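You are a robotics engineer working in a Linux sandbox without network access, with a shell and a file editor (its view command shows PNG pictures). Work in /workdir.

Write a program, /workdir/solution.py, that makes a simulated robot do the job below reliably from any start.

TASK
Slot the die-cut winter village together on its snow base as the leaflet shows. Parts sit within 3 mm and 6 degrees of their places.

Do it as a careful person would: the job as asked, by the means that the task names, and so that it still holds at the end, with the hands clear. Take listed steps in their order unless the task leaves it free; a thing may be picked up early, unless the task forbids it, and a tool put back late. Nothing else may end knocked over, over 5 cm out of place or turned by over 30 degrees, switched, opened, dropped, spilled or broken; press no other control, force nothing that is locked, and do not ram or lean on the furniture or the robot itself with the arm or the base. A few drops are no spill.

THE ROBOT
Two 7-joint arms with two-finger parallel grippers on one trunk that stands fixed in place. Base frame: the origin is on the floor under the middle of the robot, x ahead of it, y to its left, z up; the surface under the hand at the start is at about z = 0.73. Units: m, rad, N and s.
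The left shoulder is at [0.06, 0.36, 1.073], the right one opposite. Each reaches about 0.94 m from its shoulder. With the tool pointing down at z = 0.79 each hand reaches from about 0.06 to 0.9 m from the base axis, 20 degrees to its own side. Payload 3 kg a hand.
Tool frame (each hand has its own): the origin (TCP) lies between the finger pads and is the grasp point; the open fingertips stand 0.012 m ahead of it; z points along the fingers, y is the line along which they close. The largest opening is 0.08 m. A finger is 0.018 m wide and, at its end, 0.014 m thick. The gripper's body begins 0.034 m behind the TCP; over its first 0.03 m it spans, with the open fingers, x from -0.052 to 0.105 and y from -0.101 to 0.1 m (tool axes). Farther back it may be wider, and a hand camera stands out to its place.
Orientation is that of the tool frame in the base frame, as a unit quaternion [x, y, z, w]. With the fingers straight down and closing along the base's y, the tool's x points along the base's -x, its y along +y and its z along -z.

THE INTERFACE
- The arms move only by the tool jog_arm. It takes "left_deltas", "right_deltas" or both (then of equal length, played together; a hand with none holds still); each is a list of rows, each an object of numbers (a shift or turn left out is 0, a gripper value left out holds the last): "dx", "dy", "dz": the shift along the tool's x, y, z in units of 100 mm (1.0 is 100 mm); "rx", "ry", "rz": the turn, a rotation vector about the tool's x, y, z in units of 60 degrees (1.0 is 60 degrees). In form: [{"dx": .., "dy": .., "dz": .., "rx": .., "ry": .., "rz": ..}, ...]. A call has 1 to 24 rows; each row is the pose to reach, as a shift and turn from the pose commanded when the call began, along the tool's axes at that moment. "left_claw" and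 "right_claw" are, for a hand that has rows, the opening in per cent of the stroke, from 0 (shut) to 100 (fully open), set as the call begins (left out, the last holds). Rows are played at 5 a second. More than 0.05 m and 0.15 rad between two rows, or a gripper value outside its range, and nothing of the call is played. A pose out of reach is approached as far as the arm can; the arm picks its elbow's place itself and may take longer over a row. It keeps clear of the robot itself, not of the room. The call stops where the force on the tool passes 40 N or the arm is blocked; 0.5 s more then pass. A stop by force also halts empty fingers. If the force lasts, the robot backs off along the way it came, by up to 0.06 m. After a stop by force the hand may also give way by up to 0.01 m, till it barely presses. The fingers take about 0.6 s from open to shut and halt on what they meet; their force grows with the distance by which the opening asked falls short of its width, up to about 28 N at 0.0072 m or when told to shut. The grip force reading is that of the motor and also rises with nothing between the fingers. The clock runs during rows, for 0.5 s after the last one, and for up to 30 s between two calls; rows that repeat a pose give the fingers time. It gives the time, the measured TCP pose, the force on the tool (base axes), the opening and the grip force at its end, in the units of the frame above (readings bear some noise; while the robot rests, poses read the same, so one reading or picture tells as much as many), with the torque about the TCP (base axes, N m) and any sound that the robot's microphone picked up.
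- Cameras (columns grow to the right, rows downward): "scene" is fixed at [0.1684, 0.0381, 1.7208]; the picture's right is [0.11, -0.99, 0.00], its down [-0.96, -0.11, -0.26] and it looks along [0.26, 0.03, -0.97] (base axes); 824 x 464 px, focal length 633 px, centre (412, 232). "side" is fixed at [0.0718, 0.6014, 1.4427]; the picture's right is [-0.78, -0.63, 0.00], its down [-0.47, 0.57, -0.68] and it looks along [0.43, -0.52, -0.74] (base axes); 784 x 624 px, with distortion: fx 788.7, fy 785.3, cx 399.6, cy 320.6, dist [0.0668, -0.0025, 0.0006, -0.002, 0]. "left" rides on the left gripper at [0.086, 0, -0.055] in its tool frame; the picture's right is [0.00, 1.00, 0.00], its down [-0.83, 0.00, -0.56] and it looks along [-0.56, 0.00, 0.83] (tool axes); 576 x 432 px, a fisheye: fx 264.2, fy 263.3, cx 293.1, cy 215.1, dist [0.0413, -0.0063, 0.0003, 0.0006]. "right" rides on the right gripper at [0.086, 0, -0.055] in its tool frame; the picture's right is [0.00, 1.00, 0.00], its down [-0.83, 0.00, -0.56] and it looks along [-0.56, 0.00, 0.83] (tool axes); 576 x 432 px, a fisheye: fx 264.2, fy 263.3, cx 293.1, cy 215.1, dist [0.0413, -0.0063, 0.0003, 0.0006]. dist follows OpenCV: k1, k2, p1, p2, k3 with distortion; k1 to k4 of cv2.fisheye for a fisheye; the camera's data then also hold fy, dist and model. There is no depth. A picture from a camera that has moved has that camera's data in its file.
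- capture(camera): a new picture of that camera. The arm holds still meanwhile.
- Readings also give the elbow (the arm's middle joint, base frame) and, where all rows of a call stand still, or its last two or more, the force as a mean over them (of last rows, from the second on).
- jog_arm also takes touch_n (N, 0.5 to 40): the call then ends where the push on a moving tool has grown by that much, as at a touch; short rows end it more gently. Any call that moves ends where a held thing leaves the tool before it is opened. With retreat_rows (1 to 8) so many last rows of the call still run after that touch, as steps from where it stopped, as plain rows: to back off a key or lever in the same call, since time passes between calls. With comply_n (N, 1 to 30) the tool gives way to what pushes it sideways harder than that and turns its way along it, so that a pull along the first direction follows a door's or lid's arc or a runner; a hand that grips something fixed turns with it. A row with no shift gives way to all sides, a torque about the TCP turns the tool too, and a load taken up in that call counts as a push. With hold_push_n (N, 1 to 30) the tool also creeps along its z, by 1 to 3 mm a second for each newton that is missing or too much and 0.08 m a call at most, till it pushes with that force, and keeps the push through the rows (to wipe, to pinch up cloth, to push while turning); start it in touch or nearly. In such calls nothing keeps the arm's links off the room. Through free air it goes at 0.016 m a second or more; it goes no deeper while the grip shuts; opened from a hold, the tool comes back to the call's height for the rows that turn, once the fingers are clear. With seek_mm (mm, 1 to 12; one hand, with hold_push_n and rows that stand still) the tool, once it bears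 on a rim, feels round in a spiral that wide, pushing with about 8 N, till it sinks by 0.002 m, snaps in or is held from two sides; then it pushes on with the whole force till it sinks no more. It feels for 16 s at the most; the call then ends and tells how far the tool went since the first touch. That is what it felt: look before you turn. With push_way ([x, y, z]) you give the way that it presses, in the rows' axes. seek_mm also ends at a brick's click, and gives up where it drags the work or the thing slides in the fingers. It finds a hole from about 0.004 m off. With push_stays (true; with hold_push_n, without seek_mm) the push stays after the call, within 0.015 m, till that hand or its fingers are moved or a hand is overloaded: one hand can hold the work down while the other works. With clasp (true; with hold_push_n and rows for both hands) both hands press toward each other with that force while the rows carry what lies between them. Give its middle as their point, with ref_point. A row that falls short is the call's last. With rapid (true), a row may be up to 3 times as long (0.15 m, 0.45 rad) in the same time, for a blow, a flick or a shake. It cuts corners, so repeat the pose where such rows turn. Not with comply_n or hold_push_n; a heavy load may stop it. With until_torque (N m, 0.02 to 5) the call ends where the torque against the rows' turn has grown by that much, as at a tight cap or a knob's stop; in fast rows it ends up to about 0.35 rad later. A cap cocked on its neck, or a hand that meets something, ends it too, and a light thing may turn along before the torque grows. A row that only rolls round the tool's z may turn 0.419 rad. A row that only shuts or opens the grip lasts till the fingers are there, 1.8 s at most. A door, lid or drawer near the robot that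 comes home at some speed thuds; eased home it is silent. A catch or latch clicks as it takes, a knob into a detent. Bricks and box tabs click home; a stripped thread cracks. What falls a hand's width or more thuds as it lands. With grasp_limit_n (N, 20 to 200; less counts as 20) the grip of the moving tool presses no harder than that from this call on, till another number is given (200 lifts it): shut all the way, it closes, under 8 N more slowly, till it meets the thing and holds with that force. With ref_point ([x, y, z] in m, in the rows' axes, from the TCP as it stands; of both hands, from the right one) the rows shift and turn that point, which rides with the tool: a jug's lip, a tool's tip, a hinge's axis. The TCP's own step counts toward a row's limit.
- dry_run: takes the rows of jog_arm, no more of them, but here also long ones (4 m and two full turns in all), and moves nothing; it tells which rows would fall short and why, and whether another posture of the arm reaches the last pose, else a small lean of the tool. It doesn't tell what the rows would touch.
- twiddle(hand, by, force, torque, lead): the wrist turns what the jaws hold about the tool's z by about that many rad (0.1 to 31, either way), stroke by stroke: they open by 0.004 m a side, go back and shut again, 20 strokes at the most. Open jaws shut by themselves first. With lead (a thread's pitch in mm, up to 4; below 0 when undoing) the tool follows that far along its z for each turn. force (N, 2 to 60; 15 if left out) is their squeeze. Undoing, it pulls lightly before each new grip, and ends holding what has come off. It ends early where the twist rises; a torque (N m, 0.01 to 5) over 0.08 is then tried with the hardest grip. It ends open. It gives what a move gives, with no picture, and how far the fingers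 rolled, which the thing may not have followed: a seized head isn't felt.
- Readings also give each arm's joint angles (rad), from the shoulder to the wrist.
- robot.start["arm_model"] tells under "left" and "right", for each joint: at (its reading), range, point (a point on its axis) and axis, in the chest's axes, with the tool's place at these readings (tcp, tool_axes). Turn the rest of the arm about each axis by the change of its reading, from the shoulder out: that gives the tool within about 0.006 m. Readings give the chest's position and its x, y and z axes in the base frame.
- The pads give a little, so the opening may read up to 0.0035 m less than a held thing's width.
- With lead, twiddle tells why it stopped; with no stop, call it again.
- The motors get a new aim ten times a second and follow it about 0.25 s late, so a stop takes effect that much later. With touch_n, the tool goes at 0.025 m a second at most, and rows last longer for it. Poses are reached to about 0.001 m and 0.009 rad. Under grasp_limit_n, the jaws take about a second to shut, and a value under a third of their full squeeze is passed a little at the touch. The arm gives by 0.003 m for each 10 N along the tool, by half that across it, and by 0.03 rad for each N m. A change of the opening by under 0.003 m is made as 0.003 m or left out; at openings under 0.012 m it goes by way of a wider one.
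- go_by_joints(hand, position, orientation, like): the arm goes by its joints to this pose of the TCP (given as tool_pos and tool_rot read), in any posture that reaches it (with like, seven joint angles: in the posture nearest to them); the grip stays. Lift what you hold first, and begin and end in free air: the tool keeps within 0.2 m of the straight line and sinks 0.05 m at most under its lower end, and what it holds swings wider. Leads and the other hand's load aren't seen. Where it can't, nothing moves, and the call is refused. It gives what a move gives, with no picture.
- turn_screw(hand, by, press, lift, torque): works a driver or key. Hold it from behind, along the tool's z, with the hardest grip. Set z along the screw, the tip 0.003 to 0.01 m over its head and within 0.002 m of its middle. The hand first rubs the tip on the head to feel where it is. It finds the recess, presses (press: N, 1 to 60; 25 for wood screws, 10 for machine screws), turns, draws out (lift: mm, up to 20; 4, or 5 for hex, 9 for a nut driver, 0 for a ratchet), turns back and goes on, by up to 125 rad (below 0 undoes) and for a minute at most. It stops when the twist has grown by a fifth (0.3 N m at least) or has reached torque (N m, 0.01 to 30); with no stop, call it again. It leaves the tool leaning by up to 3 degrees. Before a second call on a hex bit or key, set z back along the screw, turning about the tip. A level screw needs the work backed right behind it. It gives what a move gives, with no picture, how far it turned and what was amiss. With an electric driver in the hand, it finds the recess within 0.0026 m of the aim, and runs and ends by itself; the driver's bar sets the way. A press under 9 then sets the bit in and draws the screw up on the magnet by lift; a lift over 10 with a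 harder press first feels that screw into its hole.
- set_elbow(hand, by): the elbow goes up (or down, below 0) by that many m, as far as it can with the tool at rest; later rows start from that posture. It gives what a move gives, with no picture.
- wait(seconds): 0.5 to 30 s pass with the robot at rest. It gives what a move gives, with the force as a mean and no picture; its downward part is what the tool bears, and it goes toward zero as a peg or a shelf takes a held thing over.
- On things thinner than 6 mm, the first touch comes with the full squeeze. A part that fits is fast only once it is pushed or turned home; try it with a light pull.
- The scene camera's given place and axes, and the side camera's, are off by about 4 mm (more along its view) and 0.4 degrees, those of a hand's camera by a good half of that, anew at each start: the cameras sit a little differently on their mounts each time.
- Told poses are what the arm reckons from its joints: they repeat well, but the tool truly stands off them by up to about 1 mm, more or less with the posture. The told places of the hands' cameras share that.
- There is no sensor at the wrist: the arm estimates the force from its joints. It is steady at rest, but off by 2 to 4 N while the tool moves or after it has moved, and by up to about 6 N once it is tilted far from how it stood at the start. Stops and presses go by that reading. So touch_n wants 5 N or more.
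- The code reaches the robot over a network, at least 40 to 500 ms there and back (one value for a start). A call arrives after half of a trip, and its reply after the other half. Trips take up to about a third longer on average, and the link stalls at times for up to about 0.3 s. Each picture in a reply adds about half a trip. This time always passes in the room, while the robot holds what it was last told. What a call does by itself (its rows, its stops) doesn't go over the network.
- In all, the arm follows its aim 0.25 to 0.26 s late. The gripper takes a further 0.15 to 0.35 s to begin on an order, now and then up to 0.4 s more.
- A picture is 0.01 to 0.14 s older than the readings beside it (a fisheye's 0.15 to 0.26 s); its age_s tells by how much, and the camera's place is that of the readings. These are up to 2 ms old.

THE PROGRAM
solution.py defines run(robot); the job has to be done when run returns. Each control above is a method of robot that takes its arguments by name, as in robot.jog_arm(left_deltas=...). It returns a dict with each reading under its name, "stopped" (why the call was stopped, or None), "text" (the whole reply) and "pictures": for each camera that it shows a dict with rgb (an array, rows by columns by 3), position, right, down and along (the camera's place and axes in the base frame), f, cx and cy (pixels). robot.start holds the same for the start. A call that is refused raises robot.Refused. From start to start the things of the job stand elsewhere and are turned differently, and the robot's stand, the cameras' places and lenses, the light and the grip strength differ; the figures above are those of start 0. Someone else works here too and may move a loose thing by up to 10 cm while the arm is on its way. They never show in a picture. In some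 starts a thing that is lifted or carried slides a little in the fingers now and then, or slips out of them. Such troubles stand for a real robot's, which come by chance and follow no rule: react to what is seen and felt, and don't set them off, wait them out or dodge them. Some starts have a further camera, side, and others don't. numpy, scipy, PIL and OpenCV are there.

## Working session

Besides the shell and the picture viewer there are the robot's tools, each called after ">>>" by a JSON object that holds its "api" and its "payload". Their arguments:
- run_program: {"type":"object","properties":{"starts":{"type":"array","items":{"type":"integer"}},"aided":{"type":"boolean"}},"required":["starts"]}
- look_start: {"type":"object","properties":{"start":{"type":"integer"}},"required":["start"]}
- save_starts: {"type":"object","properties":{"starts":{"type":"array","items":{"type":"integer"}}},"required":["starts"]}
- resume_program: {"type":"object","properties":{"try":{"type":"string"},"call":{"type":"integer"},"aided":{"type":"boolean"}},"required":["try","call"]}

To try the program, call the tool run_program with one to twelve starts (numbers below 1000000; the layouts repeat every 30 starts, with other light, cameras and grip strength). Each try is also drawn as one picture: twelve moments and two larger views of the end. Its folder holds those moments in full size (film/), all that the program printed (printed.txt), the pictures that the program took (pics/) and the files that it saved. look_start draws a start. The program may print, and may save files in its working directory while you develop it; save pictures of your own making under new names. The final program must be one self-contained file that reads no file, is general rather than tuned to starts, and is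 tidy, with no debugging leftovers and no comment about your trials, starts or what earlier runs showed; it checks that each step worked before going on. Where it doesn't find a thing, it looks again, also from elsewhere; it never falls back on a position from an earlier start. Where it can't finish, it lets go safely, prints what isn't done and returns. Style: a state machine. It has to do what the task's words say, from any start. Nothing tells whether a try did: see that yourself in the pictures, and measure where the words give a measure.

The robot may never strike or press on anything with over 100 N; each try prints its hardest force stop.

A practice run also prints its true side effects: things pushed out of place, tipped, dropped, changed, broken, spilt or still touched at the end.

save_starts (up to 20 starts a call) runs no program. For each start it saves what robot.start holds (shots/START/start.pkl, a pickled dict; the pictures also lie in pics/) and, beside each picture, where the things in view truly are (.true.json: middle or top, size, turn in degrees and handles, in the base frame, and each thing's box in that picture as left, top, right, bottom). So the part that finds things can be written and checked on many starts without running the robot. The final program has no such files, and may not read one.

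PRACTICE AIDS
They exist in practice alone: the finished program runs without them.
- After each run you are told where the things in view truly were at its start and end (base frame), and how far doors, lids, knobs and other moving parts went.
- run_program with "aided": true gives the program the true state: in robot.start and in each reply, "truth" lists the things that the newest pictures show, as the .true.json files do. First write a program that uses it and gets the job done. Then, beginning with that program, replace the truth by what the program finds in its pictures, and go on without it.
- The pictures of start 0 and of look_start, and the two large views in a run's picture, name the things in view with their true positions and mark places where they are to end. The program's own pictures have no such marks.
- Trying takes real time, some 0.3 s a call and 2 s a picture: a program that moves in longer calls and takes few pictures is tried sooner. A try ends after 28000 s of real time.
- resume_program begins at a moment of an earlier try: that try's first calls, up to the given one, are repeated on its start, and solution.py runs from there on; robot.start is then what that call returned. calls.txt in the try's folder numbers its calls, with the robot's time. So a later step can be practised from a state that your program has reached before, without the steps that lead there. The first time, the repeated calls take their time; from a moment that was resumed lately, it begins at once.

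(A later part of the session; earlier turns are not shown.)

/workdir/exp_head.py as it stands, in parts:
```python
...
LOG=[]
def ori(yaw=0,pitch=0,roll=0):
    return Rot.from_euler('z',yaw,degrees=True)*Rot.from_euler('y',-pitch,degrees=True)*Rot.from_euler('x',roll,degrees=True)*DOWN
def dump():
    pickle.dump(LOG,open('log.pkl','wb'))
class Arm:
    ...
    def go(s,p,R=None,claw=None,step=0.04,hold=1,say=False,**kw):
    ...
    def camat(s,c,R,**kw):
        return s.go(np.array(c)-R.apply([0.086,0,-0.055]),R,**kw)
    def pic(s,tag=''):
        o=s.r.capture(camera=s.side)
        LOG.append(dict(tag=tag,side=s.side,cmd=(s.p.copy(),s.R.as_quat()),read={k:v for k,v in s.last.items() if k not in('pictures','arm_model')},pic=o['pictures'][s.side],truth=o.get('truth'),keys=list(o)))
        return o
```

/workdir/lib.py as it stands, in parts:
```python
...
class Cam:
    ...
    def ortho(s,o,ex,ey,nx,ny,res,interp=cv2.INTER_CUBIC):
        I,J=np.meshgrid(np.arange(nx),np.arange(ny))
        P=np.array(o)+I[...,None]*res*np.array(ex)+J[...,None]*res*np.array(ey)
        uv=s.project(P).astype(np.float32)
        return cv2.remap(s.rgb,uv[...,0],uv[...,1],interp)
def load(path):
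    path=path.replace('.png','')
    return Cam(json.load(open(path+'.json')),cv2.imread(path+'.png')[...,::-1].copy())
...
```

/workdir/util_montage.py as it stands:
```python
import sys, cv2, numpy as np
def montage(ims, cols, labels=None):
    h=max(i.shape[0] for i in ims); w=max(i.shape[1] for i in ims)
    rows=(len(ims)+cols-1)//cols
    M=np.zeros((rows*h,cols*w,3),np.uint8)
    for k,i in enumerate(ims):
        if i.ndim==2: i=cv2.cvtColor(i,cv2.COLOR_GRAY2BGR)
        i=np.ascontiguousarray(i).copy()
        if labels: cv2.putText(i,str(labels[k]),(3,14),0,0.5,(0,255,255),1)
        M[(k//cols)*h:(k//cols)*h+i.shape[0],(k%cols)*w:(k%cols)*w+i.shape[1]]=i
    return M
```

View /workdir/v/a.png

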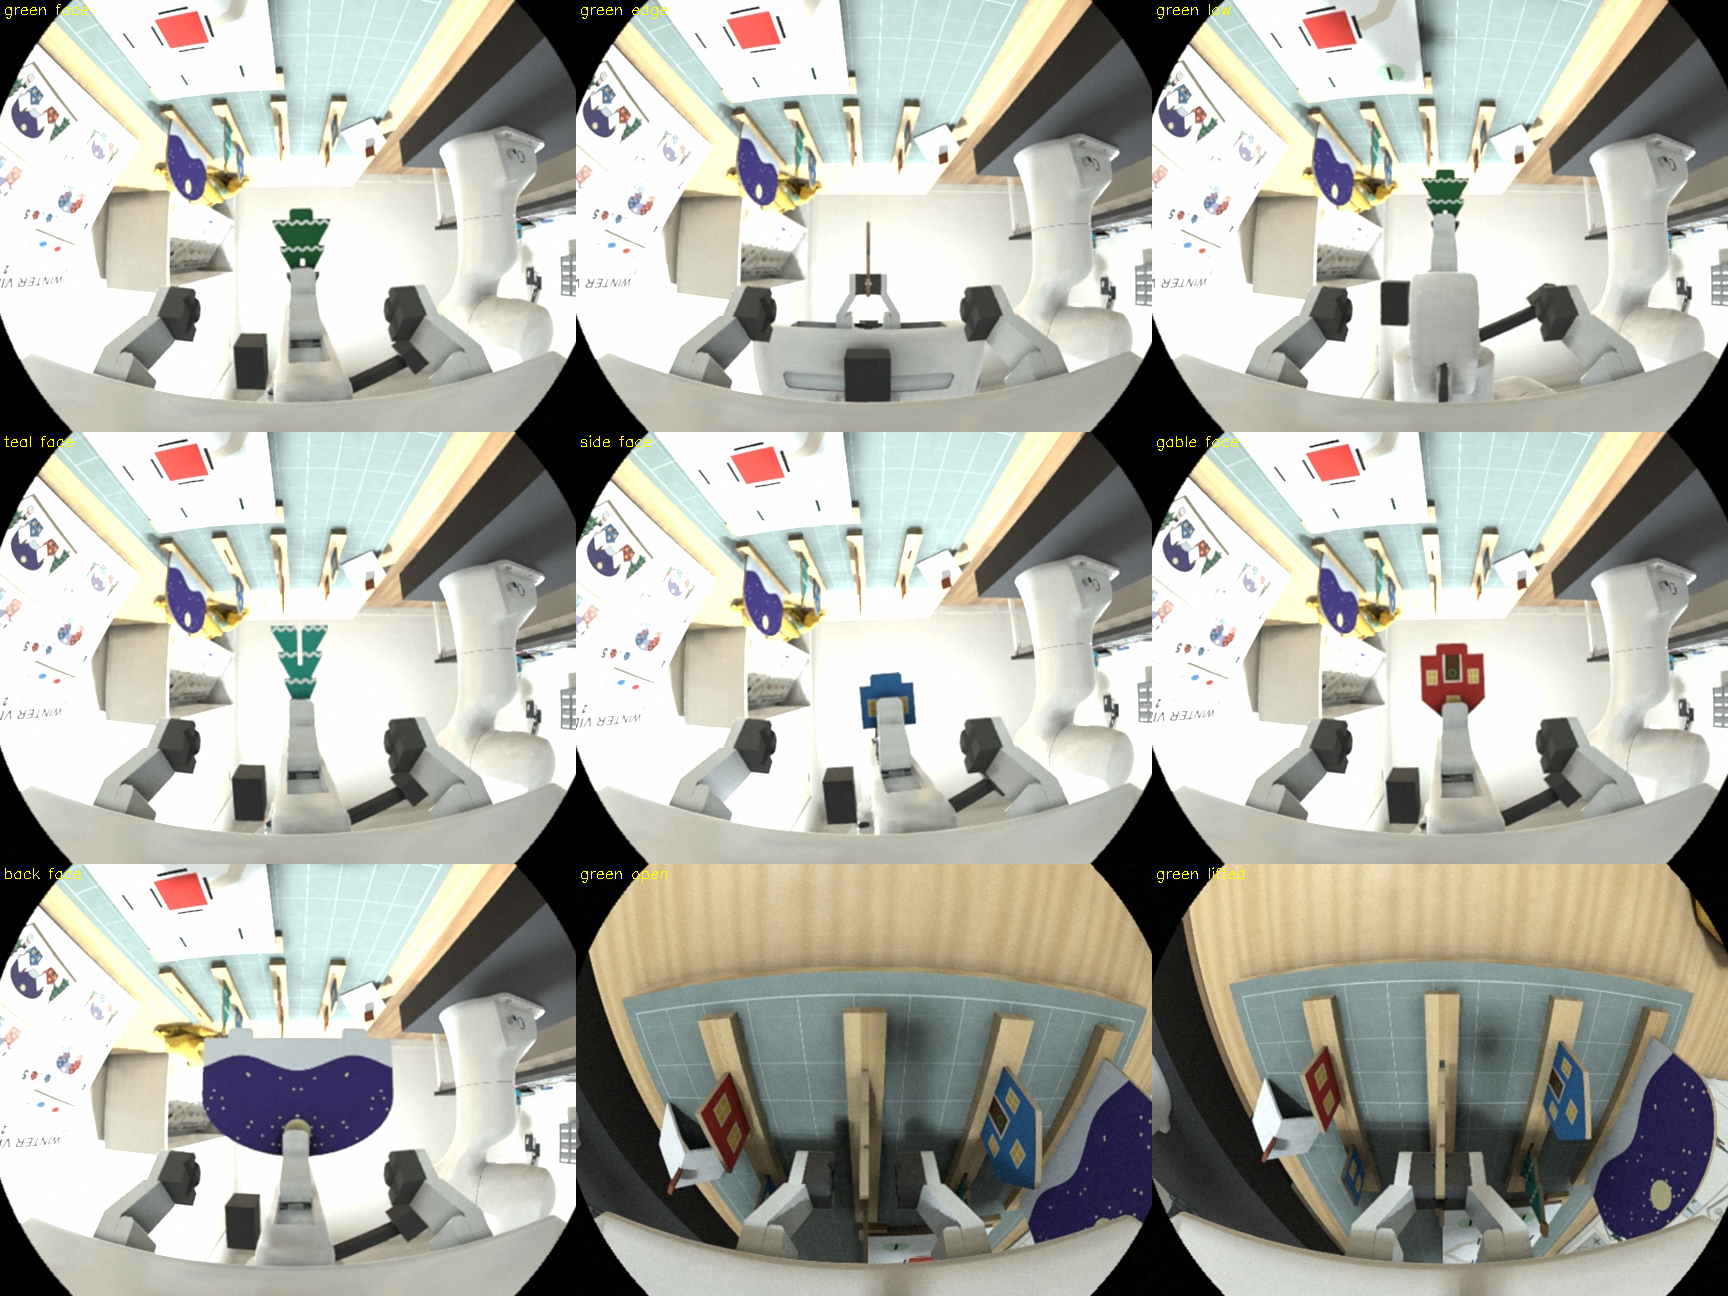

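View /workdir/v/b.png

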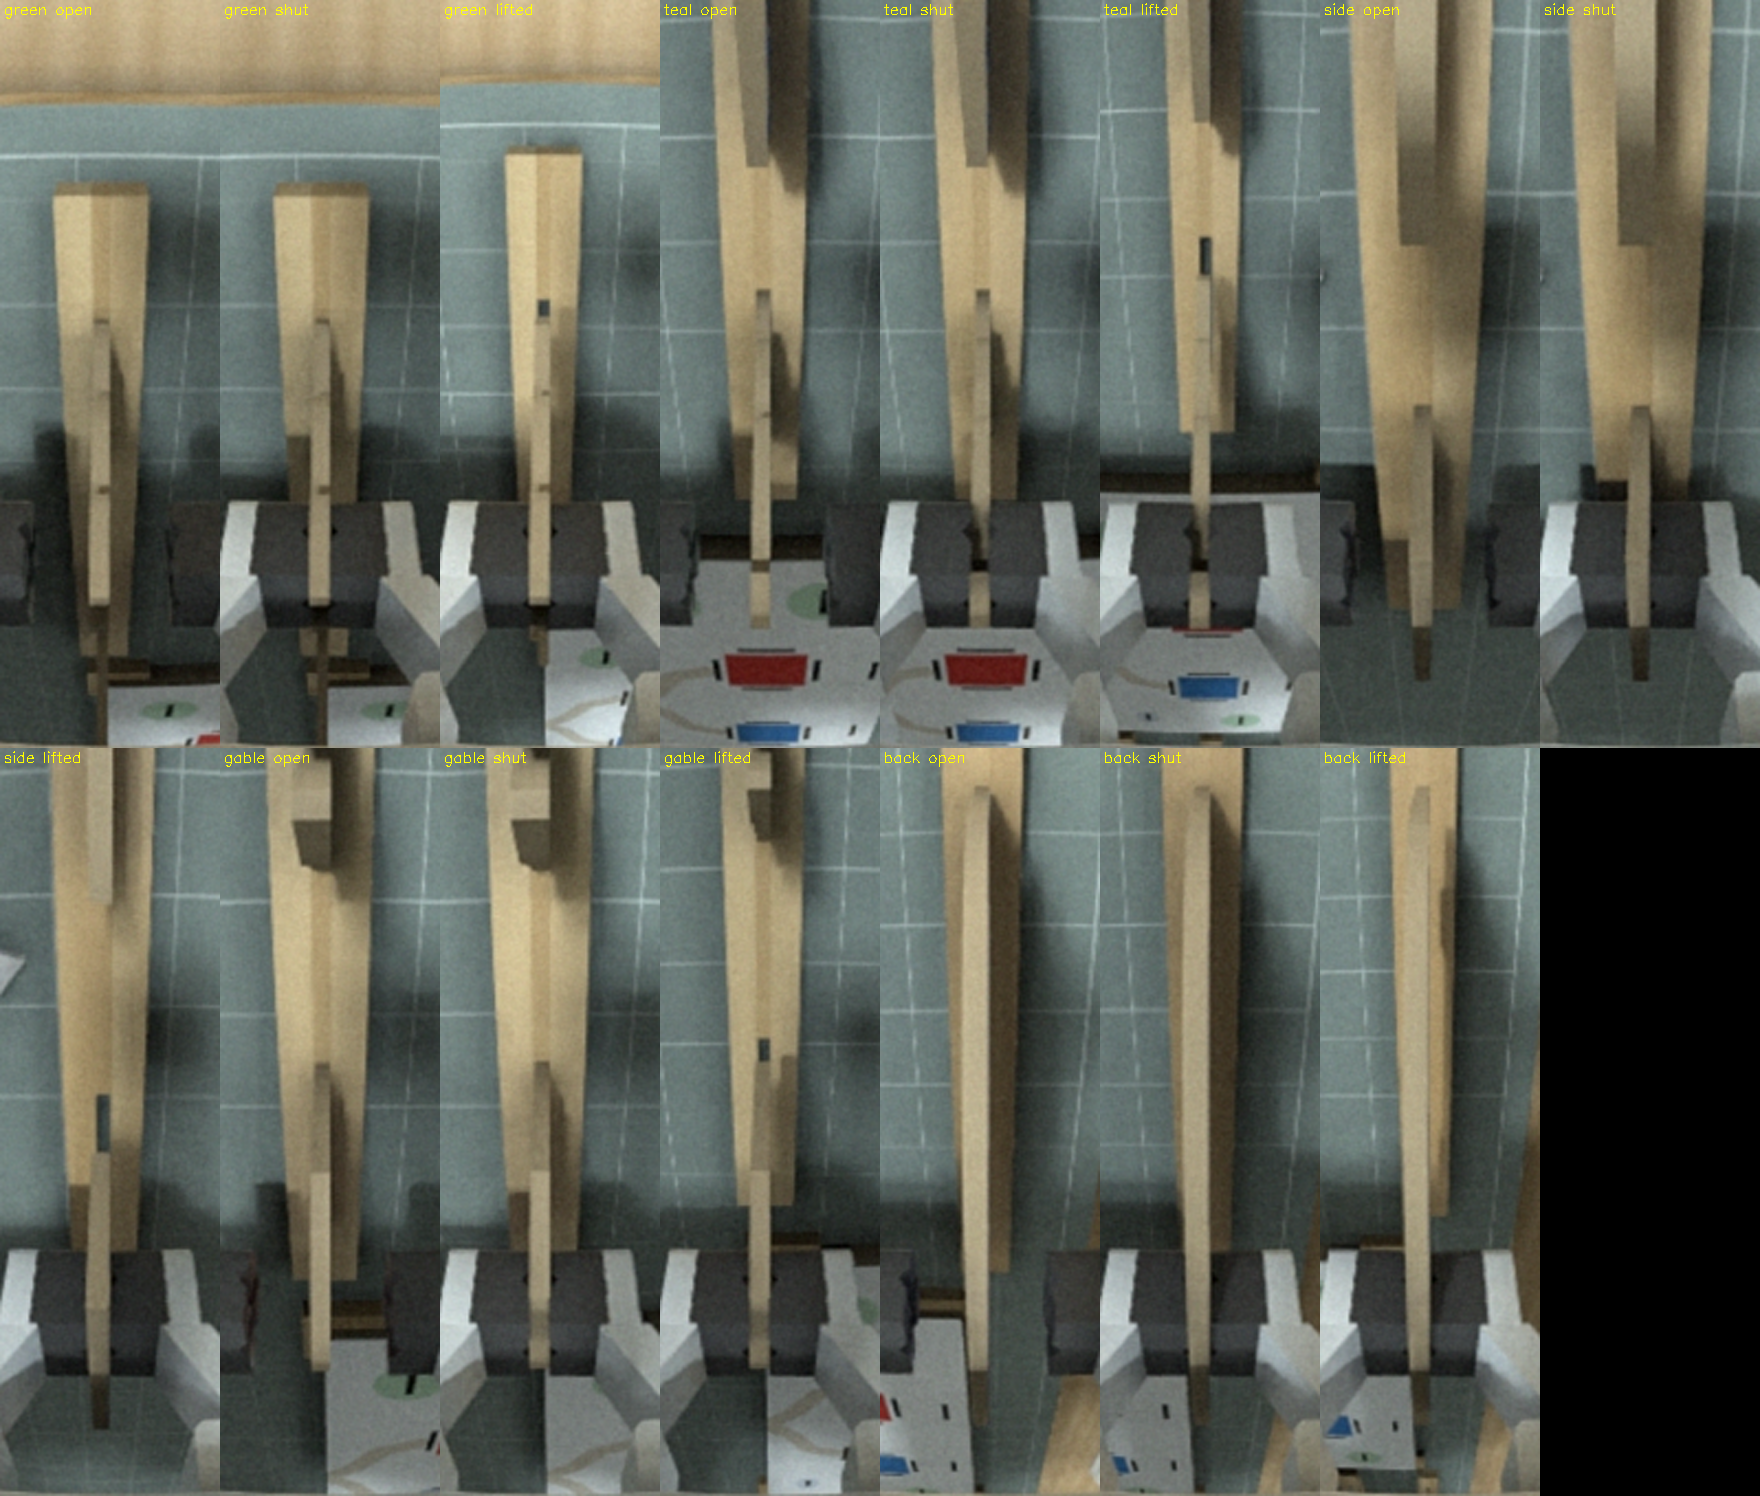

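```bash
cd /workdir; python3 -c "
from lib import *
from util_montage import *
L=pickle.load(open('runs/005_start0/log.pkl','rb'));D={l['tag']:l for l in L}
def cal(c,e):
    c.p=c.p+c.R@np.array(e[3:])*1e-3;c.R=c.R@Rot.from_rotvec(np.array(e[:3])*1e-3).as_matrix();return c
ims=[]
def view(tag,w,z0,z1,res,ax=0,off=0):
    l=D[tag];c=cal(Cam(l['pic']),[3.46,1.19,4.22,.99,-.56,-.96])
    r=D[tag.replace('face','show')]['read'] if 'face' in tag else None
    if r: p=np.array(r['left_tool_pos']);R=Rot.from_quat(r['left_tool_rot']).as_matrix()
    else:
        p=np.array([.4,.2,.9 if 'low' in tag else .95]);R=(Rot.from_euler('z',0 if 'low' in tag else -90,degrees=True)*Rot.from_quat([0,1,0,0])).as_matrix()
    ex=R[:,ax];n=R[:,1-ax];n=n*np.sign(n@(c.p-p))
    im=c.ortho(p-ex*w+R[:,2]*z0+n*off,ex,R[:,2],int(2*w/res),int((z1-z0)/res),res)[...,::-1].copy()
    for z in np.arange(-.1,.1,.01):
        j=int((z-z0)/res);cv2.line(im,(0,j),(12,j),(0,0,255),1);cv2.putText(im,'%d'%round(z*1e3),(13,j+4),0,.35,(0,0,255))
        i=int((z+w)/res);cv2.line(im,(i,0),(i,12),(0,0,255),1);cv2.putText(im,'%d'%round(z*1e3),(i-8,22),0,.35,(0,0,255))
    return im
a=montage([view(t+' face',.03,-.02,.08,.00015,0,.0015) for t in['green','teal','side','gable']],4)
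b=np.hstack([view('back face',.085,-.02,.105,.00025,0,.0015),view('green low',.07,-.1,.025,.00025,0,0.01)[:500],view('green edge',.045,-.05,.075,.00025,1,0.009)[:500]])
cv2.imwrite('v/a.png',montage([a,b],1))
"
```

```text
(no output)
```

View /workdir/v/a.png

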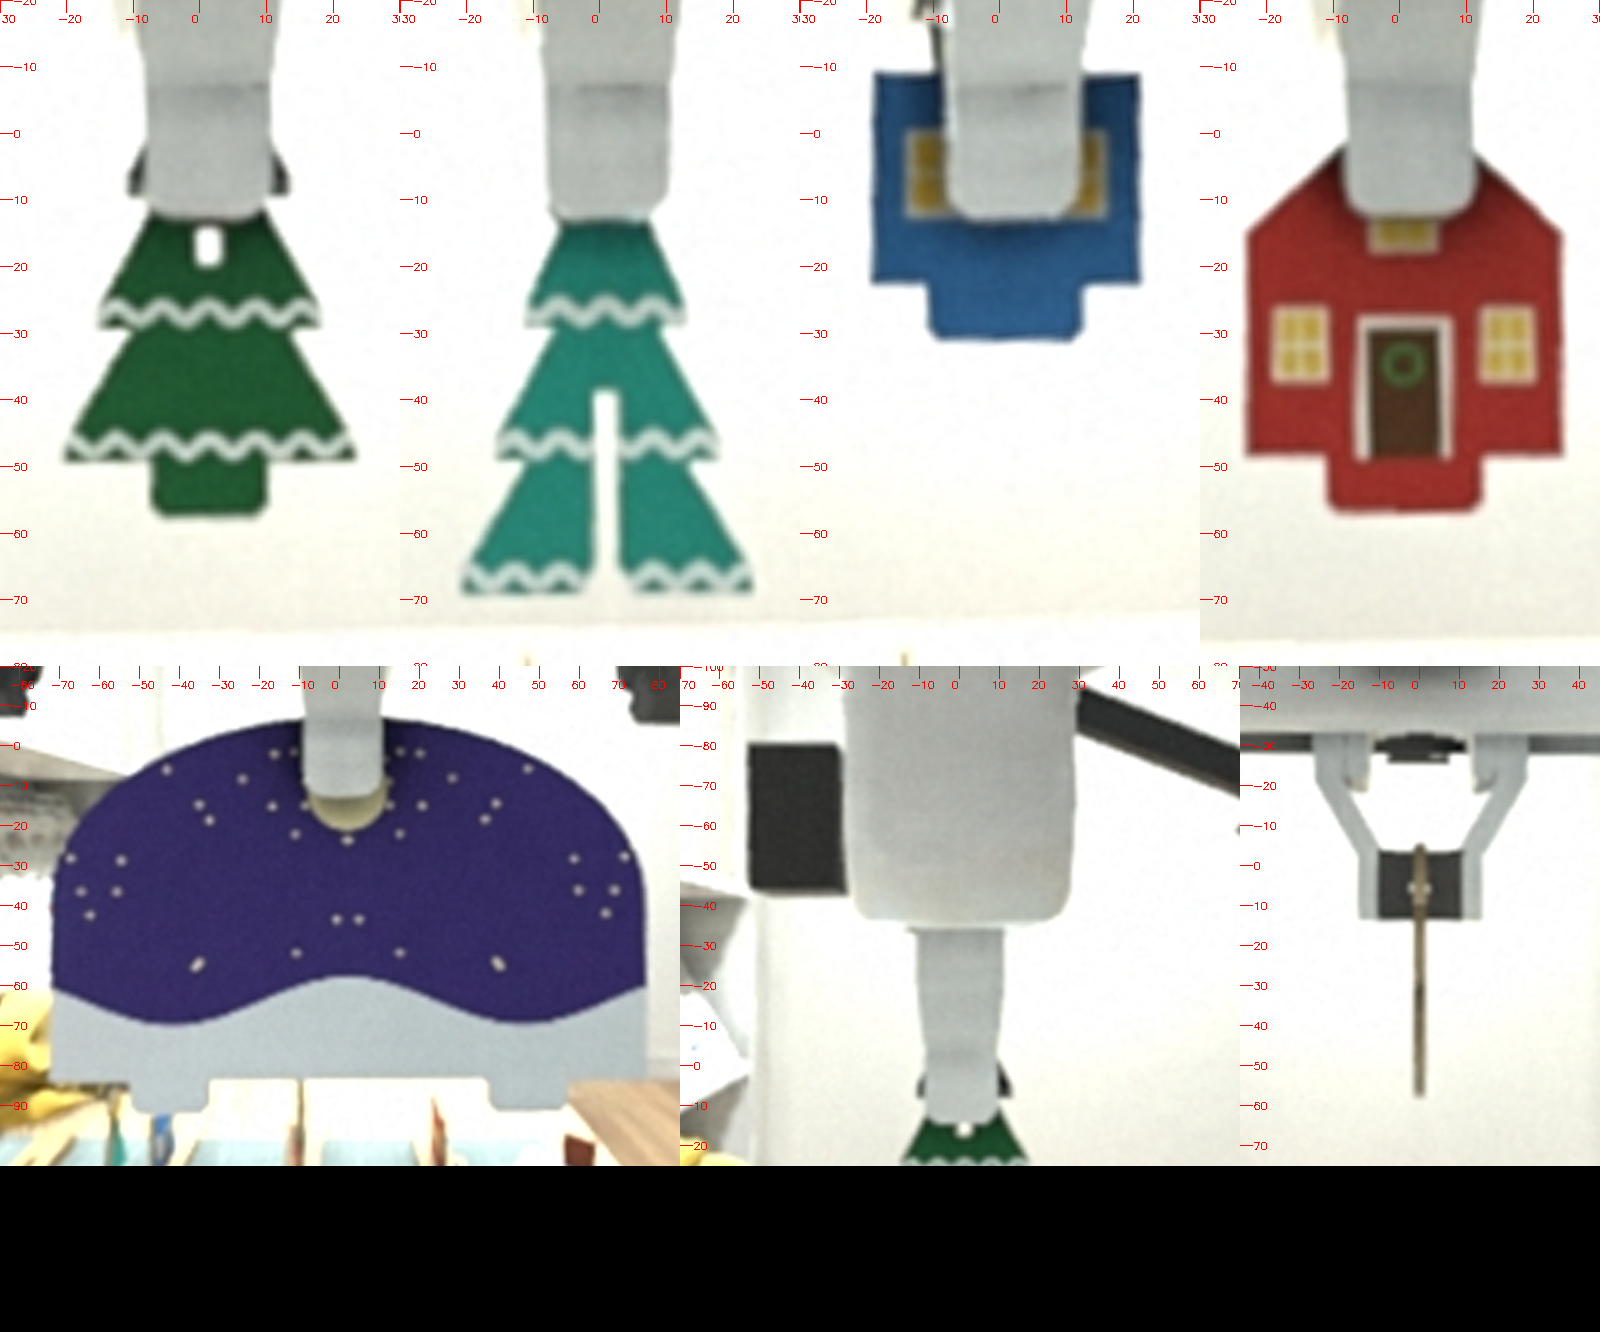

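```bash
cd /workdir
cat exp_head.py > solution.py; cat >> solution.py <<'E'
def run(robot):
    L=Arm(robot,'left');R=Arm(robot,'right')
    B=np.array([.48413,.05498,.7577])
    R.go([0.45,-0.35,1.0],ori(0,0))
    def pick(x,y,z):
        L.go([x,y,0.90],ori(-90),claw=25);L.go([x,y,z+0.02]);L.go([x,y,z])
        o=L.go([x,y,z],claw=0,hold=4);p=np.array(o['left_tool_pos']);L.go([x,y,z+0.02],step=.01);L.go([x,y,.92]);return p-[x,y,0.756]
    def tryin(T,dx,dy,n=8):
        p=T+[dx/1e3,dy/1e3,0]
        L.go(p+[0,0,.02]);a=L.go(p+[0,0,.0105]);L.pic('h')
        p0=L.p.copy()
        b=L.go(p+[0,0,-.003],step=.001,touch_n=n,hold=0) if 0 else None
        rows=[dict(dz=.01*k) for k in range(1,15)]
        b=robot.jog_arm(left_deltas=rows,touch_n=n);L.last=b
        pa,pb=np.array(a['left_tool_pos']),np.array(b['left_tool_pos'])
        print((dx,dy),'hover',((pa-T)*1e3).round(1),'end',((pb-T)*1e3).round(1),'F',b['left_wrist_force'],'stop' if b['stopped'] else '',[l for l in b['text'].split('\n') if 'ound' in l])
        L.p=p0+[0,0,(pb-pa)[2]]
        L.go(L.p+[0,0,.01],step=.005)
        c=L.go(p+[0,0,.03]);L.p[2]=c['left_tool_pos'][2]
    g=pick(.42,.36,.804);print('grip',g*1e3)
    T=B+[.026,.112,0]+[0,g[1],g[2]]
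    L.go(T+[0,0,.12])
    for dx in(0,-.5,.5,-1,1,-1.5,1.5,-2,2,3):tryin(T,dx,0)
    for dy in(-1,1,-2,2,-3,3):tryin(T,0,dy)
    L.go(T+[0,0,.02]);L.go(T+[0,0,.005],step=.001,say=True)
    o=L.go(L.p,claw=20,hold=4);o=L.pic('rel');print([t for t in o['truth'] if 'green' in t['name']][0])
    L.go(T+[0,0,.14])
    g=pick(.56,.317,.84);T=B+[.053,0,0]+[0,g[1],g[2]];L.go(T+[0,0,.08])
    for dx in(0,-.5,.5):tryin(T,dx,0)
    L.go(T+[0,0,.02]);L.go(T+[0,0,.001],step=.001,say=True);L.go(L.p,claw=20,hold=4);L.go(T+[0,0,.08])
    R.go([0.45,-0.3,0.95],ori(90,0));R.camat([B[0]+.04,B[1]-.26,.90],ori(90,25),say=True)
    P=B+[.0265,.048,0]
    L.go(P+[0,0,.14],claw=4)
    for h in(100,85,80,75,70,65,60,58):
        o=L.go(P+[0,0,h/1e3],step=.002,say=True);o=R.pic('k%d'%h);print([(t['centre'],t['tilt']) for t in o['truth'] if 'back' in t['name']])
    L.go(P+[0,0,.14]);o=R.pic('after');print([(t['centre'],t['tilt']) for t in o['truth'] if 'back' in t['name']])
    dump()
E
```

```text
(no output)
```

>>> {"api": "run_program", "payload": {"starts": [0], "aided": true}}

```text
start 0: the program ran to its end; ended at 236 s after 159 calls; force stops 0; side effects: none; picture: runs/006_start0/film.png
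truly, at the start (base frame, m): night sky backdrop middle [0.56, 0.317, 0.798], turned -90.0 degrees; red cottage side middle [0.35, 0.36, 0.768], turned -90.0 degrees; red cottage gable middle [0.42, 0.274, 0.78], turned -90.0 degrees; red cottage side middle [0.35, -0.272, 0.768], turned -90.0 degrees; red cottage gable middle [0.56, -0.25, 0.78], turned -90.0 degrees; blue cottage side middle [0.35, 0.274, 0.768], turned -90.0 degrees; blue cottage gable middle [0.49, 0.36, 0.78], turned -90.0 degrees; blue cottage side middle [0.35, -0.142, 0.768], turned -90.0 degrees; blue cottage gable middle [0.42, -0.164, 0.78], turned -90.0 degrees; green forked fir half middle [0.42, 0.36, 0.78], turned -90.0 degrees; teal starred fir half middle [0.49, 0.274, 0.786], turned -90.0 degrees; green forked fir half middle [0.49, -0.164, 0.78], turned -90.0 degrees; teal starred fir half middle [0.56, -0.164, 0.786], turned -90.0 degrees; green forked fir half middle [0.42, -0.25, 0.78], turned -90.0 degrees; teal starred fir half middle [0.49, -0.25, 0.786], turned -90.0 degrees; board snowman middle [0.35, -0.207, 0.776], turned -90.0 degrees
truly, at the end (base frame, m): night sky backdrop middle [0.54, 0.055, 0.8], turned -90.0 degrees; red cottage side middle [0.35, 0.36, 0.768], turned -90.0 degrees; red cottage gable middle [0.42, 0.274, 0.78], turned -90.0 degrees; red cottage side middle [0.35, -0.272, 0.768], turned -90.0 degrees; red cottage gable middle [0.56, -0.25, 0.78], turned -90.0 degrees; blue cottage side middle [0.35, 0.274, 0.768], turned -90.0 degrees; blue cottage gable middle [0.49, 0.36, 0.78], turned -90.0 degrees; blue cottage side middle [0.35, -0.142, 0.768], turned -90.0 degrees; blue cottage gable middle [0.42, -0.164, 0.78], turned -90.0 degrees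; green forked fir half middle [0.51, 0.167, 0.782], turned -90.0 degrees; teal starred fir half middle [0.49, 0.274, 0.786], turned -90.0 degrees; green forked fir half middle [0.49, -0.164, 0.78], turned -90.0 degrees; teal starred fir half middle [0.56, -0.164, 0.786], turned -90.0 degrees; green forked fir half middle [0.42, -0.25, 0.78], turned -90.0 degrees; teal starred fir half middle [0.49, -0.25, 0.786], turned -90.0 degrees; board snowman middle [0.35, -0.207, 0.776], turned -90.0 degrees

(0, -1) hover [-0.5 -1.7 10.5] end [ 0.6 -1.  -0.2] F [0.3, -1.3, 3.4] stop []
(0, 1) hover [ 0.2  1.1 10.6] end [0.4 0.2 7. ] F [-0.7, -1.4, -0.1] stop []
(0, -2) hover [ 0.2 -2.2 10.1] end [ 0.4 -1.3  6.8] F [-0.8, -0.5, 1.9] stop []
(0, 2) hover [-0.1  1.8  9.8] end [0.2 1.4 7.2] F [-1.9, -0.8, 1.7] stop []
(0, -3) hover [-0.4 -3.2 10.7] end [-0.1 -3.4  8.3] F [-1.0, 0.1, 2.2] stop []
(0, 3) hover [-0.2  3.  10.2] end [-0.1  2.9  8.7] F [0.1, -0.6, 2.0] stop []
l cmd [510.1 167.1 810.9] err [0.2 0.2 0.3] [ 1. -1. -3.] F [-0.5, -1.3, 2.3] w 0.0031 28.0 None 154.6 []
{'name': 'green forked fir half', 'centre': [0.511, 0.167, 0.782], 'size': [0.044, 0.003, 0.064], 'yaw': -90.0, 'tilt': 0, 'foot_top_z': [0.749, 0.814]}
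(0, 0) hover [ 0.4  0.  10.4] end [0.7 0.  0.2] F [0.8, 0.3, 8.2]  []
l cmd [537.1  55.4 852.5] err [-0.   0.3 -4.1] [ 0. -3. -3.] F [0.9, -0.9, -0.6] w 0.0031 28.2 None 179.2 []
l cmd [537.1  55.4 872.2] err [-0.2  0.  -3.7] [ 0. -3. -3.] F [0.5, -0.7, -1.6] w 0.0031 27.8 None 180.3 []
(-0.5, 0) hover [-0.7  0.  10.9] end [ 0.2 -0.1  8.5] F [-0.2, 0.4, 1.9] stop []
(0.5, 0) hover [ 1.1 -0.2 10.7] end [ 1.3  0.1 -0. ] F [-0.2, 0.3, 3.0] stop []
l cmd [537.1  55.4 843.2] err [ 0.5  0.2 -0.2] [-1. -1. -3.] F [-0.2, -0.3, 1.3] w 0.0031 27.9 None 203.4 []
r cmd [ 524.1 -103.8  886.5] err [-0.6  0.2 -0.7] [-9.  0.  0.] F [-1.8, -0.3, 0.0] w 0.0801 0.0 None 212.6 []
l cmd [510.6 103.  857.7] err [ 0.1  0.1 -0.3] [-1. -1. -3.] F [-0.2, -0.8, 2.6] w 0.0039 0.1 None 219.1 []
[([0.538, 0.055, 0.8], 0)]
l cmd [510.6 103.  842.7] err [0.2 0.2 0. ] [-1. -1. -3.] F [-0.3, -1.9, 2.4] w 0.0039 0.1 None 222.1 []
[([0.538, 0.055, 0.8], 0)]
l cmd [510.6 103.  837.7] err [ 0.6  0.  -0.2] [-1. -1. -3.] F [-0.2, -1.2, 1.9] w 0.0039 0.1 None 224.0 []
[([0.538, 0.055, 0.8], 0)]
l cmd [510.6 103.  832.7] err [ 0.3 -0.1 -0.7] [-1. -1. -3.] F [-0.1, -1.0, 2.5] w 0.0039 0.0 None 226.0 []
[([0.538, 0.055, 0.8], 0)]
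l cmd [510.6 103.  827.7] err [ 0.5  0.  -0.6] [-1. -1. -3.] F [-0.1, -0.1, 1.7] w 0.0039 0.0 None 227.9 []
[([0.538, 0.055, 0.8], 0)]
l cmd [510.6 103.  822.7] err [ 0.3  0.1 -0.3] [-1. -1. -3.] F [0.6, -0.4, 1.5] w 0.0039 0.0 None 229.8 []
[([0.538, 0.055, 0.8], 1)]
l cmd [510.6 103.  817.7] err [1.2 0.3 3.5] [-10.  -7.  -3.] F [0.6, 1.7, 8.2] w 0.0039 0.0 None 231.8 []
[([0.539, 0.055, 0.8], 2)]
l cmd [510.6 103.  815.7] err [ 2.1 -0.2  5.3] [-17.  -8.  -6.] F [0.1, 3.0, 11.9] w 0.0039 0.4 None 233.6 []
[([0.539, 0.055, 0.8], 2)]
[([0.54, 0.055, 0.8], 3)]
```

```bash
cd /workdir; cat runs/006_start0/printed.txt | sed 's/  */ /g' | cut -c1-200 | head -24
```

```text
grip [-0.2 0.1 48.2]
(0, 0) hover [-0. 0.1 10.5] end [ 0.6 -0.2 -0.4] F [-2.2, 0.7, 9.5] []
l cmd [510.1 167.1 835.9] err [ 0.4 -0.5 -3.1] [-0. 3. -1.] F [-0.1, -0.8, -0.7] w 0.0031 28.1 None 24.7 []
(-0.5, 0) hover [-0.4 -0.2 10.1] end [ 0.1 -0.4 -0.4] F [1.1, -1.1, 2.5] stop []
(0.5, 0) hover [ 0.1 -0.2 10.1] end [ 0.6 -0.4 -0.1] F [-0.2, -1.1, 2.7] stop []
(-1, 0) hover [-0.9 -0.2 11. ] end [-0.2 -0.3 -0.1] F [1.4, -0.9, 3.5] stop []
(1, 0) hover [ 0.9 0. 10.4] end [ 1.2 -0.3 -0.1] F [-0.9, -0.8, 3.3] stop []
(-1.5, 0) hover [-1.4 0.2 10.6] end [-0.9 0.3 8.6] F [0.2, -0.3, 2.3] stop []
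(1.5, 0) hover [ 1.1 0.1 10. ] end [ 1.6 -0.8 -0. ] F [-1.7, 1.1, 5.6] stop []
(-2, 0) hover [-2. 0.3 11. ] end [-1.6 0. 8.6] F [-0.8, -0.4, 3.3] stop []
(2, 0) hover [ 2. 0.2 10.7] end [ 1.6 -0.4 0.2] F [-0.9, -0.1, 2.5] stop []
(3, 0) hover [ 2.6 0. 10.3] end [2.8 0.1 8.4] F [0.0, -0.3, 2.2] stop []
(0, -1) hover [-0.5 -1.7 10.5] end [ 0.6 -1. -0.2] F [0.3, -1.3, 3.4] stop []
(0, 1) hover [ 0.2 1.1 10.6] end [0.4 0.2 7. ] F [-0.7, -1.4, -0.1] stop []
(0, -2) hover [ 0.2 -2.2 10.1] end [ 0.4 -1.3 6.8] F [-0.8, -0.5, 1.9] stop []
(0, 2) hover [-0.1 1.8 9.8] end [0.2 1.4 7.2] F [-1.9, -0.8, 1.7] stop []
(0, -3) hover [-0.4 -3.2 10.7] end [-0.1 -3.4 8.3] F [-1.0, 0.1, 2.2] stop []
(0, 3) hover [-0.2 3. 10.2] end [-0.1 2.9 8.7] F [0.1, -0.6, 2.0] stop []
l cmd [510.1 167.1 810.9] err [0.2 0.2 0.3] [ 1. -1. -3.] F [-0.5, -1.3, 2.3] w 0.0031 28.0 None 154.6 []
{'name': 'green forked fir half', 'centre': [0.511, 0.167, 0.782], 'size': [0.044, 0.003, 0.064], 'yaw': -90.0, 'tilt': 0, 'foot_top_z': [0.749, 0.814]}
(0, 0) hover [ 0.4 0. 10.4] end [0.7 0. 0.2] F [0.8, 0.3, 8.2] []
l cmd [537.1 55.4 852.5] err [-0. 0.3 -4.1] [ 0. -3. -3.] F [0.9, -0.9, -0.6] w 0.0031 28.2 None 179.2 []
l cmd [537.1 55.4 872.2] err [-0.2 0. -3.7] [ 0. -3. -3.] F [0.5, -0.7, -1.6] w 0.0031 27.8 None 180.3 []
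(-0.5, 0) hover [-0.7 0. 10.9] end [ 0.2 -0.1 8.5] F [-0.2, 0.4, 1.9] stop []
```

```bash
cd /workdir
cat exp_head.py > solution.py; cat >> solution.py <<'E'
import builtins
_f=open('out.txt','w')
def print(*a):builtins.print(*a,file=_f,flush=True)
def run(robot):
    L=Arm(robot,'left');R=Arm(robot,'right')
    T=robot.start['truth']
    b=[t for t in T if 'backdrop' in t['name']][0]['centre']
    c=np.array([b[0]-0.07,b[1]-0.267,0.757])
    for A,sg in((L,1),(R,-1)):
        A.go([A.p[0],sg*.22,1.06],ori());A.go([.5,sg*.22,1.06],ori());A.pic('over')
    for A,sg,O in((L,1,R),(R,-1,L)):
        O.go([0.45,-sg*0.42,1.05],ori())
        for dy in(.25,.08):
            A.go(c+[-.09,dy*sg,.17],ori());A.pic('front')
        for yaw in(0,-90,-180):
            A.go(c+[0,0,.13],ori(sg*yaw));A.pic('cal')
        A.go(c+[0,sg*.2,.17],ori())
    for A,sg,O in((L,1,R),(R,-1,L)):
        O.go([0.45,-sg*0.42,1.05],ori())
        for t in sorted([t for t in T if (t['centre'][1]-c[1])*sg>0],key=lambda t:-t['centre'][0]):
            x,y,_=t['centre'];top=t['foot_top_z'][1];z=top-0.003;n=t['name']
            A.go([x,y,.91],ori(),claw=100);A.go([x,y,.88]);A.pic(n+' look')
            A.go([x,y,.90],ori(-90*sg),claw=25);A.go([x,y,z+.015]);A.go([x,y,z])
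            A.go([x,y,z],claw=0,hold=4);o=A.pic(n+' shut')
            A.go([x,y,z+.02],step=.01);A.go([x,y,z+.11])
            h=c+[-.02,sg*.05,z-.756+.11]
            A.go(h);A.go(h-[0,0,.09]);o=A.pic(n+' hover')
            A.go(h);A.go([x,y,z+.11]);a=A.go([x,y,z+.012]);o=A.pic(n+' return')
            if a[A.side+'_width']>.002:
                p0=A.p.copy();e=robot.jog_arm(**{A.side+'_deltas':[dict(dz=.01*k) for k in range(1,13)]},touch_n=8)
                A.p=p0+[0,0,-.012] if not e['stopped'] else p0+[0,0,e[A.side+'_tool_pos'][2]-a[A.side+'_tool_pos'][2]]
            A.go(A.p,claw=25,hold=4);A.go([x,y,.92])
        A.go([0.45,sg*0.42,1.05],ori())
    for l in LOG:
        if not l['tag'].endswith(('look','over','front','cal','hover','shut')):l['pic'].pop('rgb')
    dump()
E
```

```text
(no output)
```

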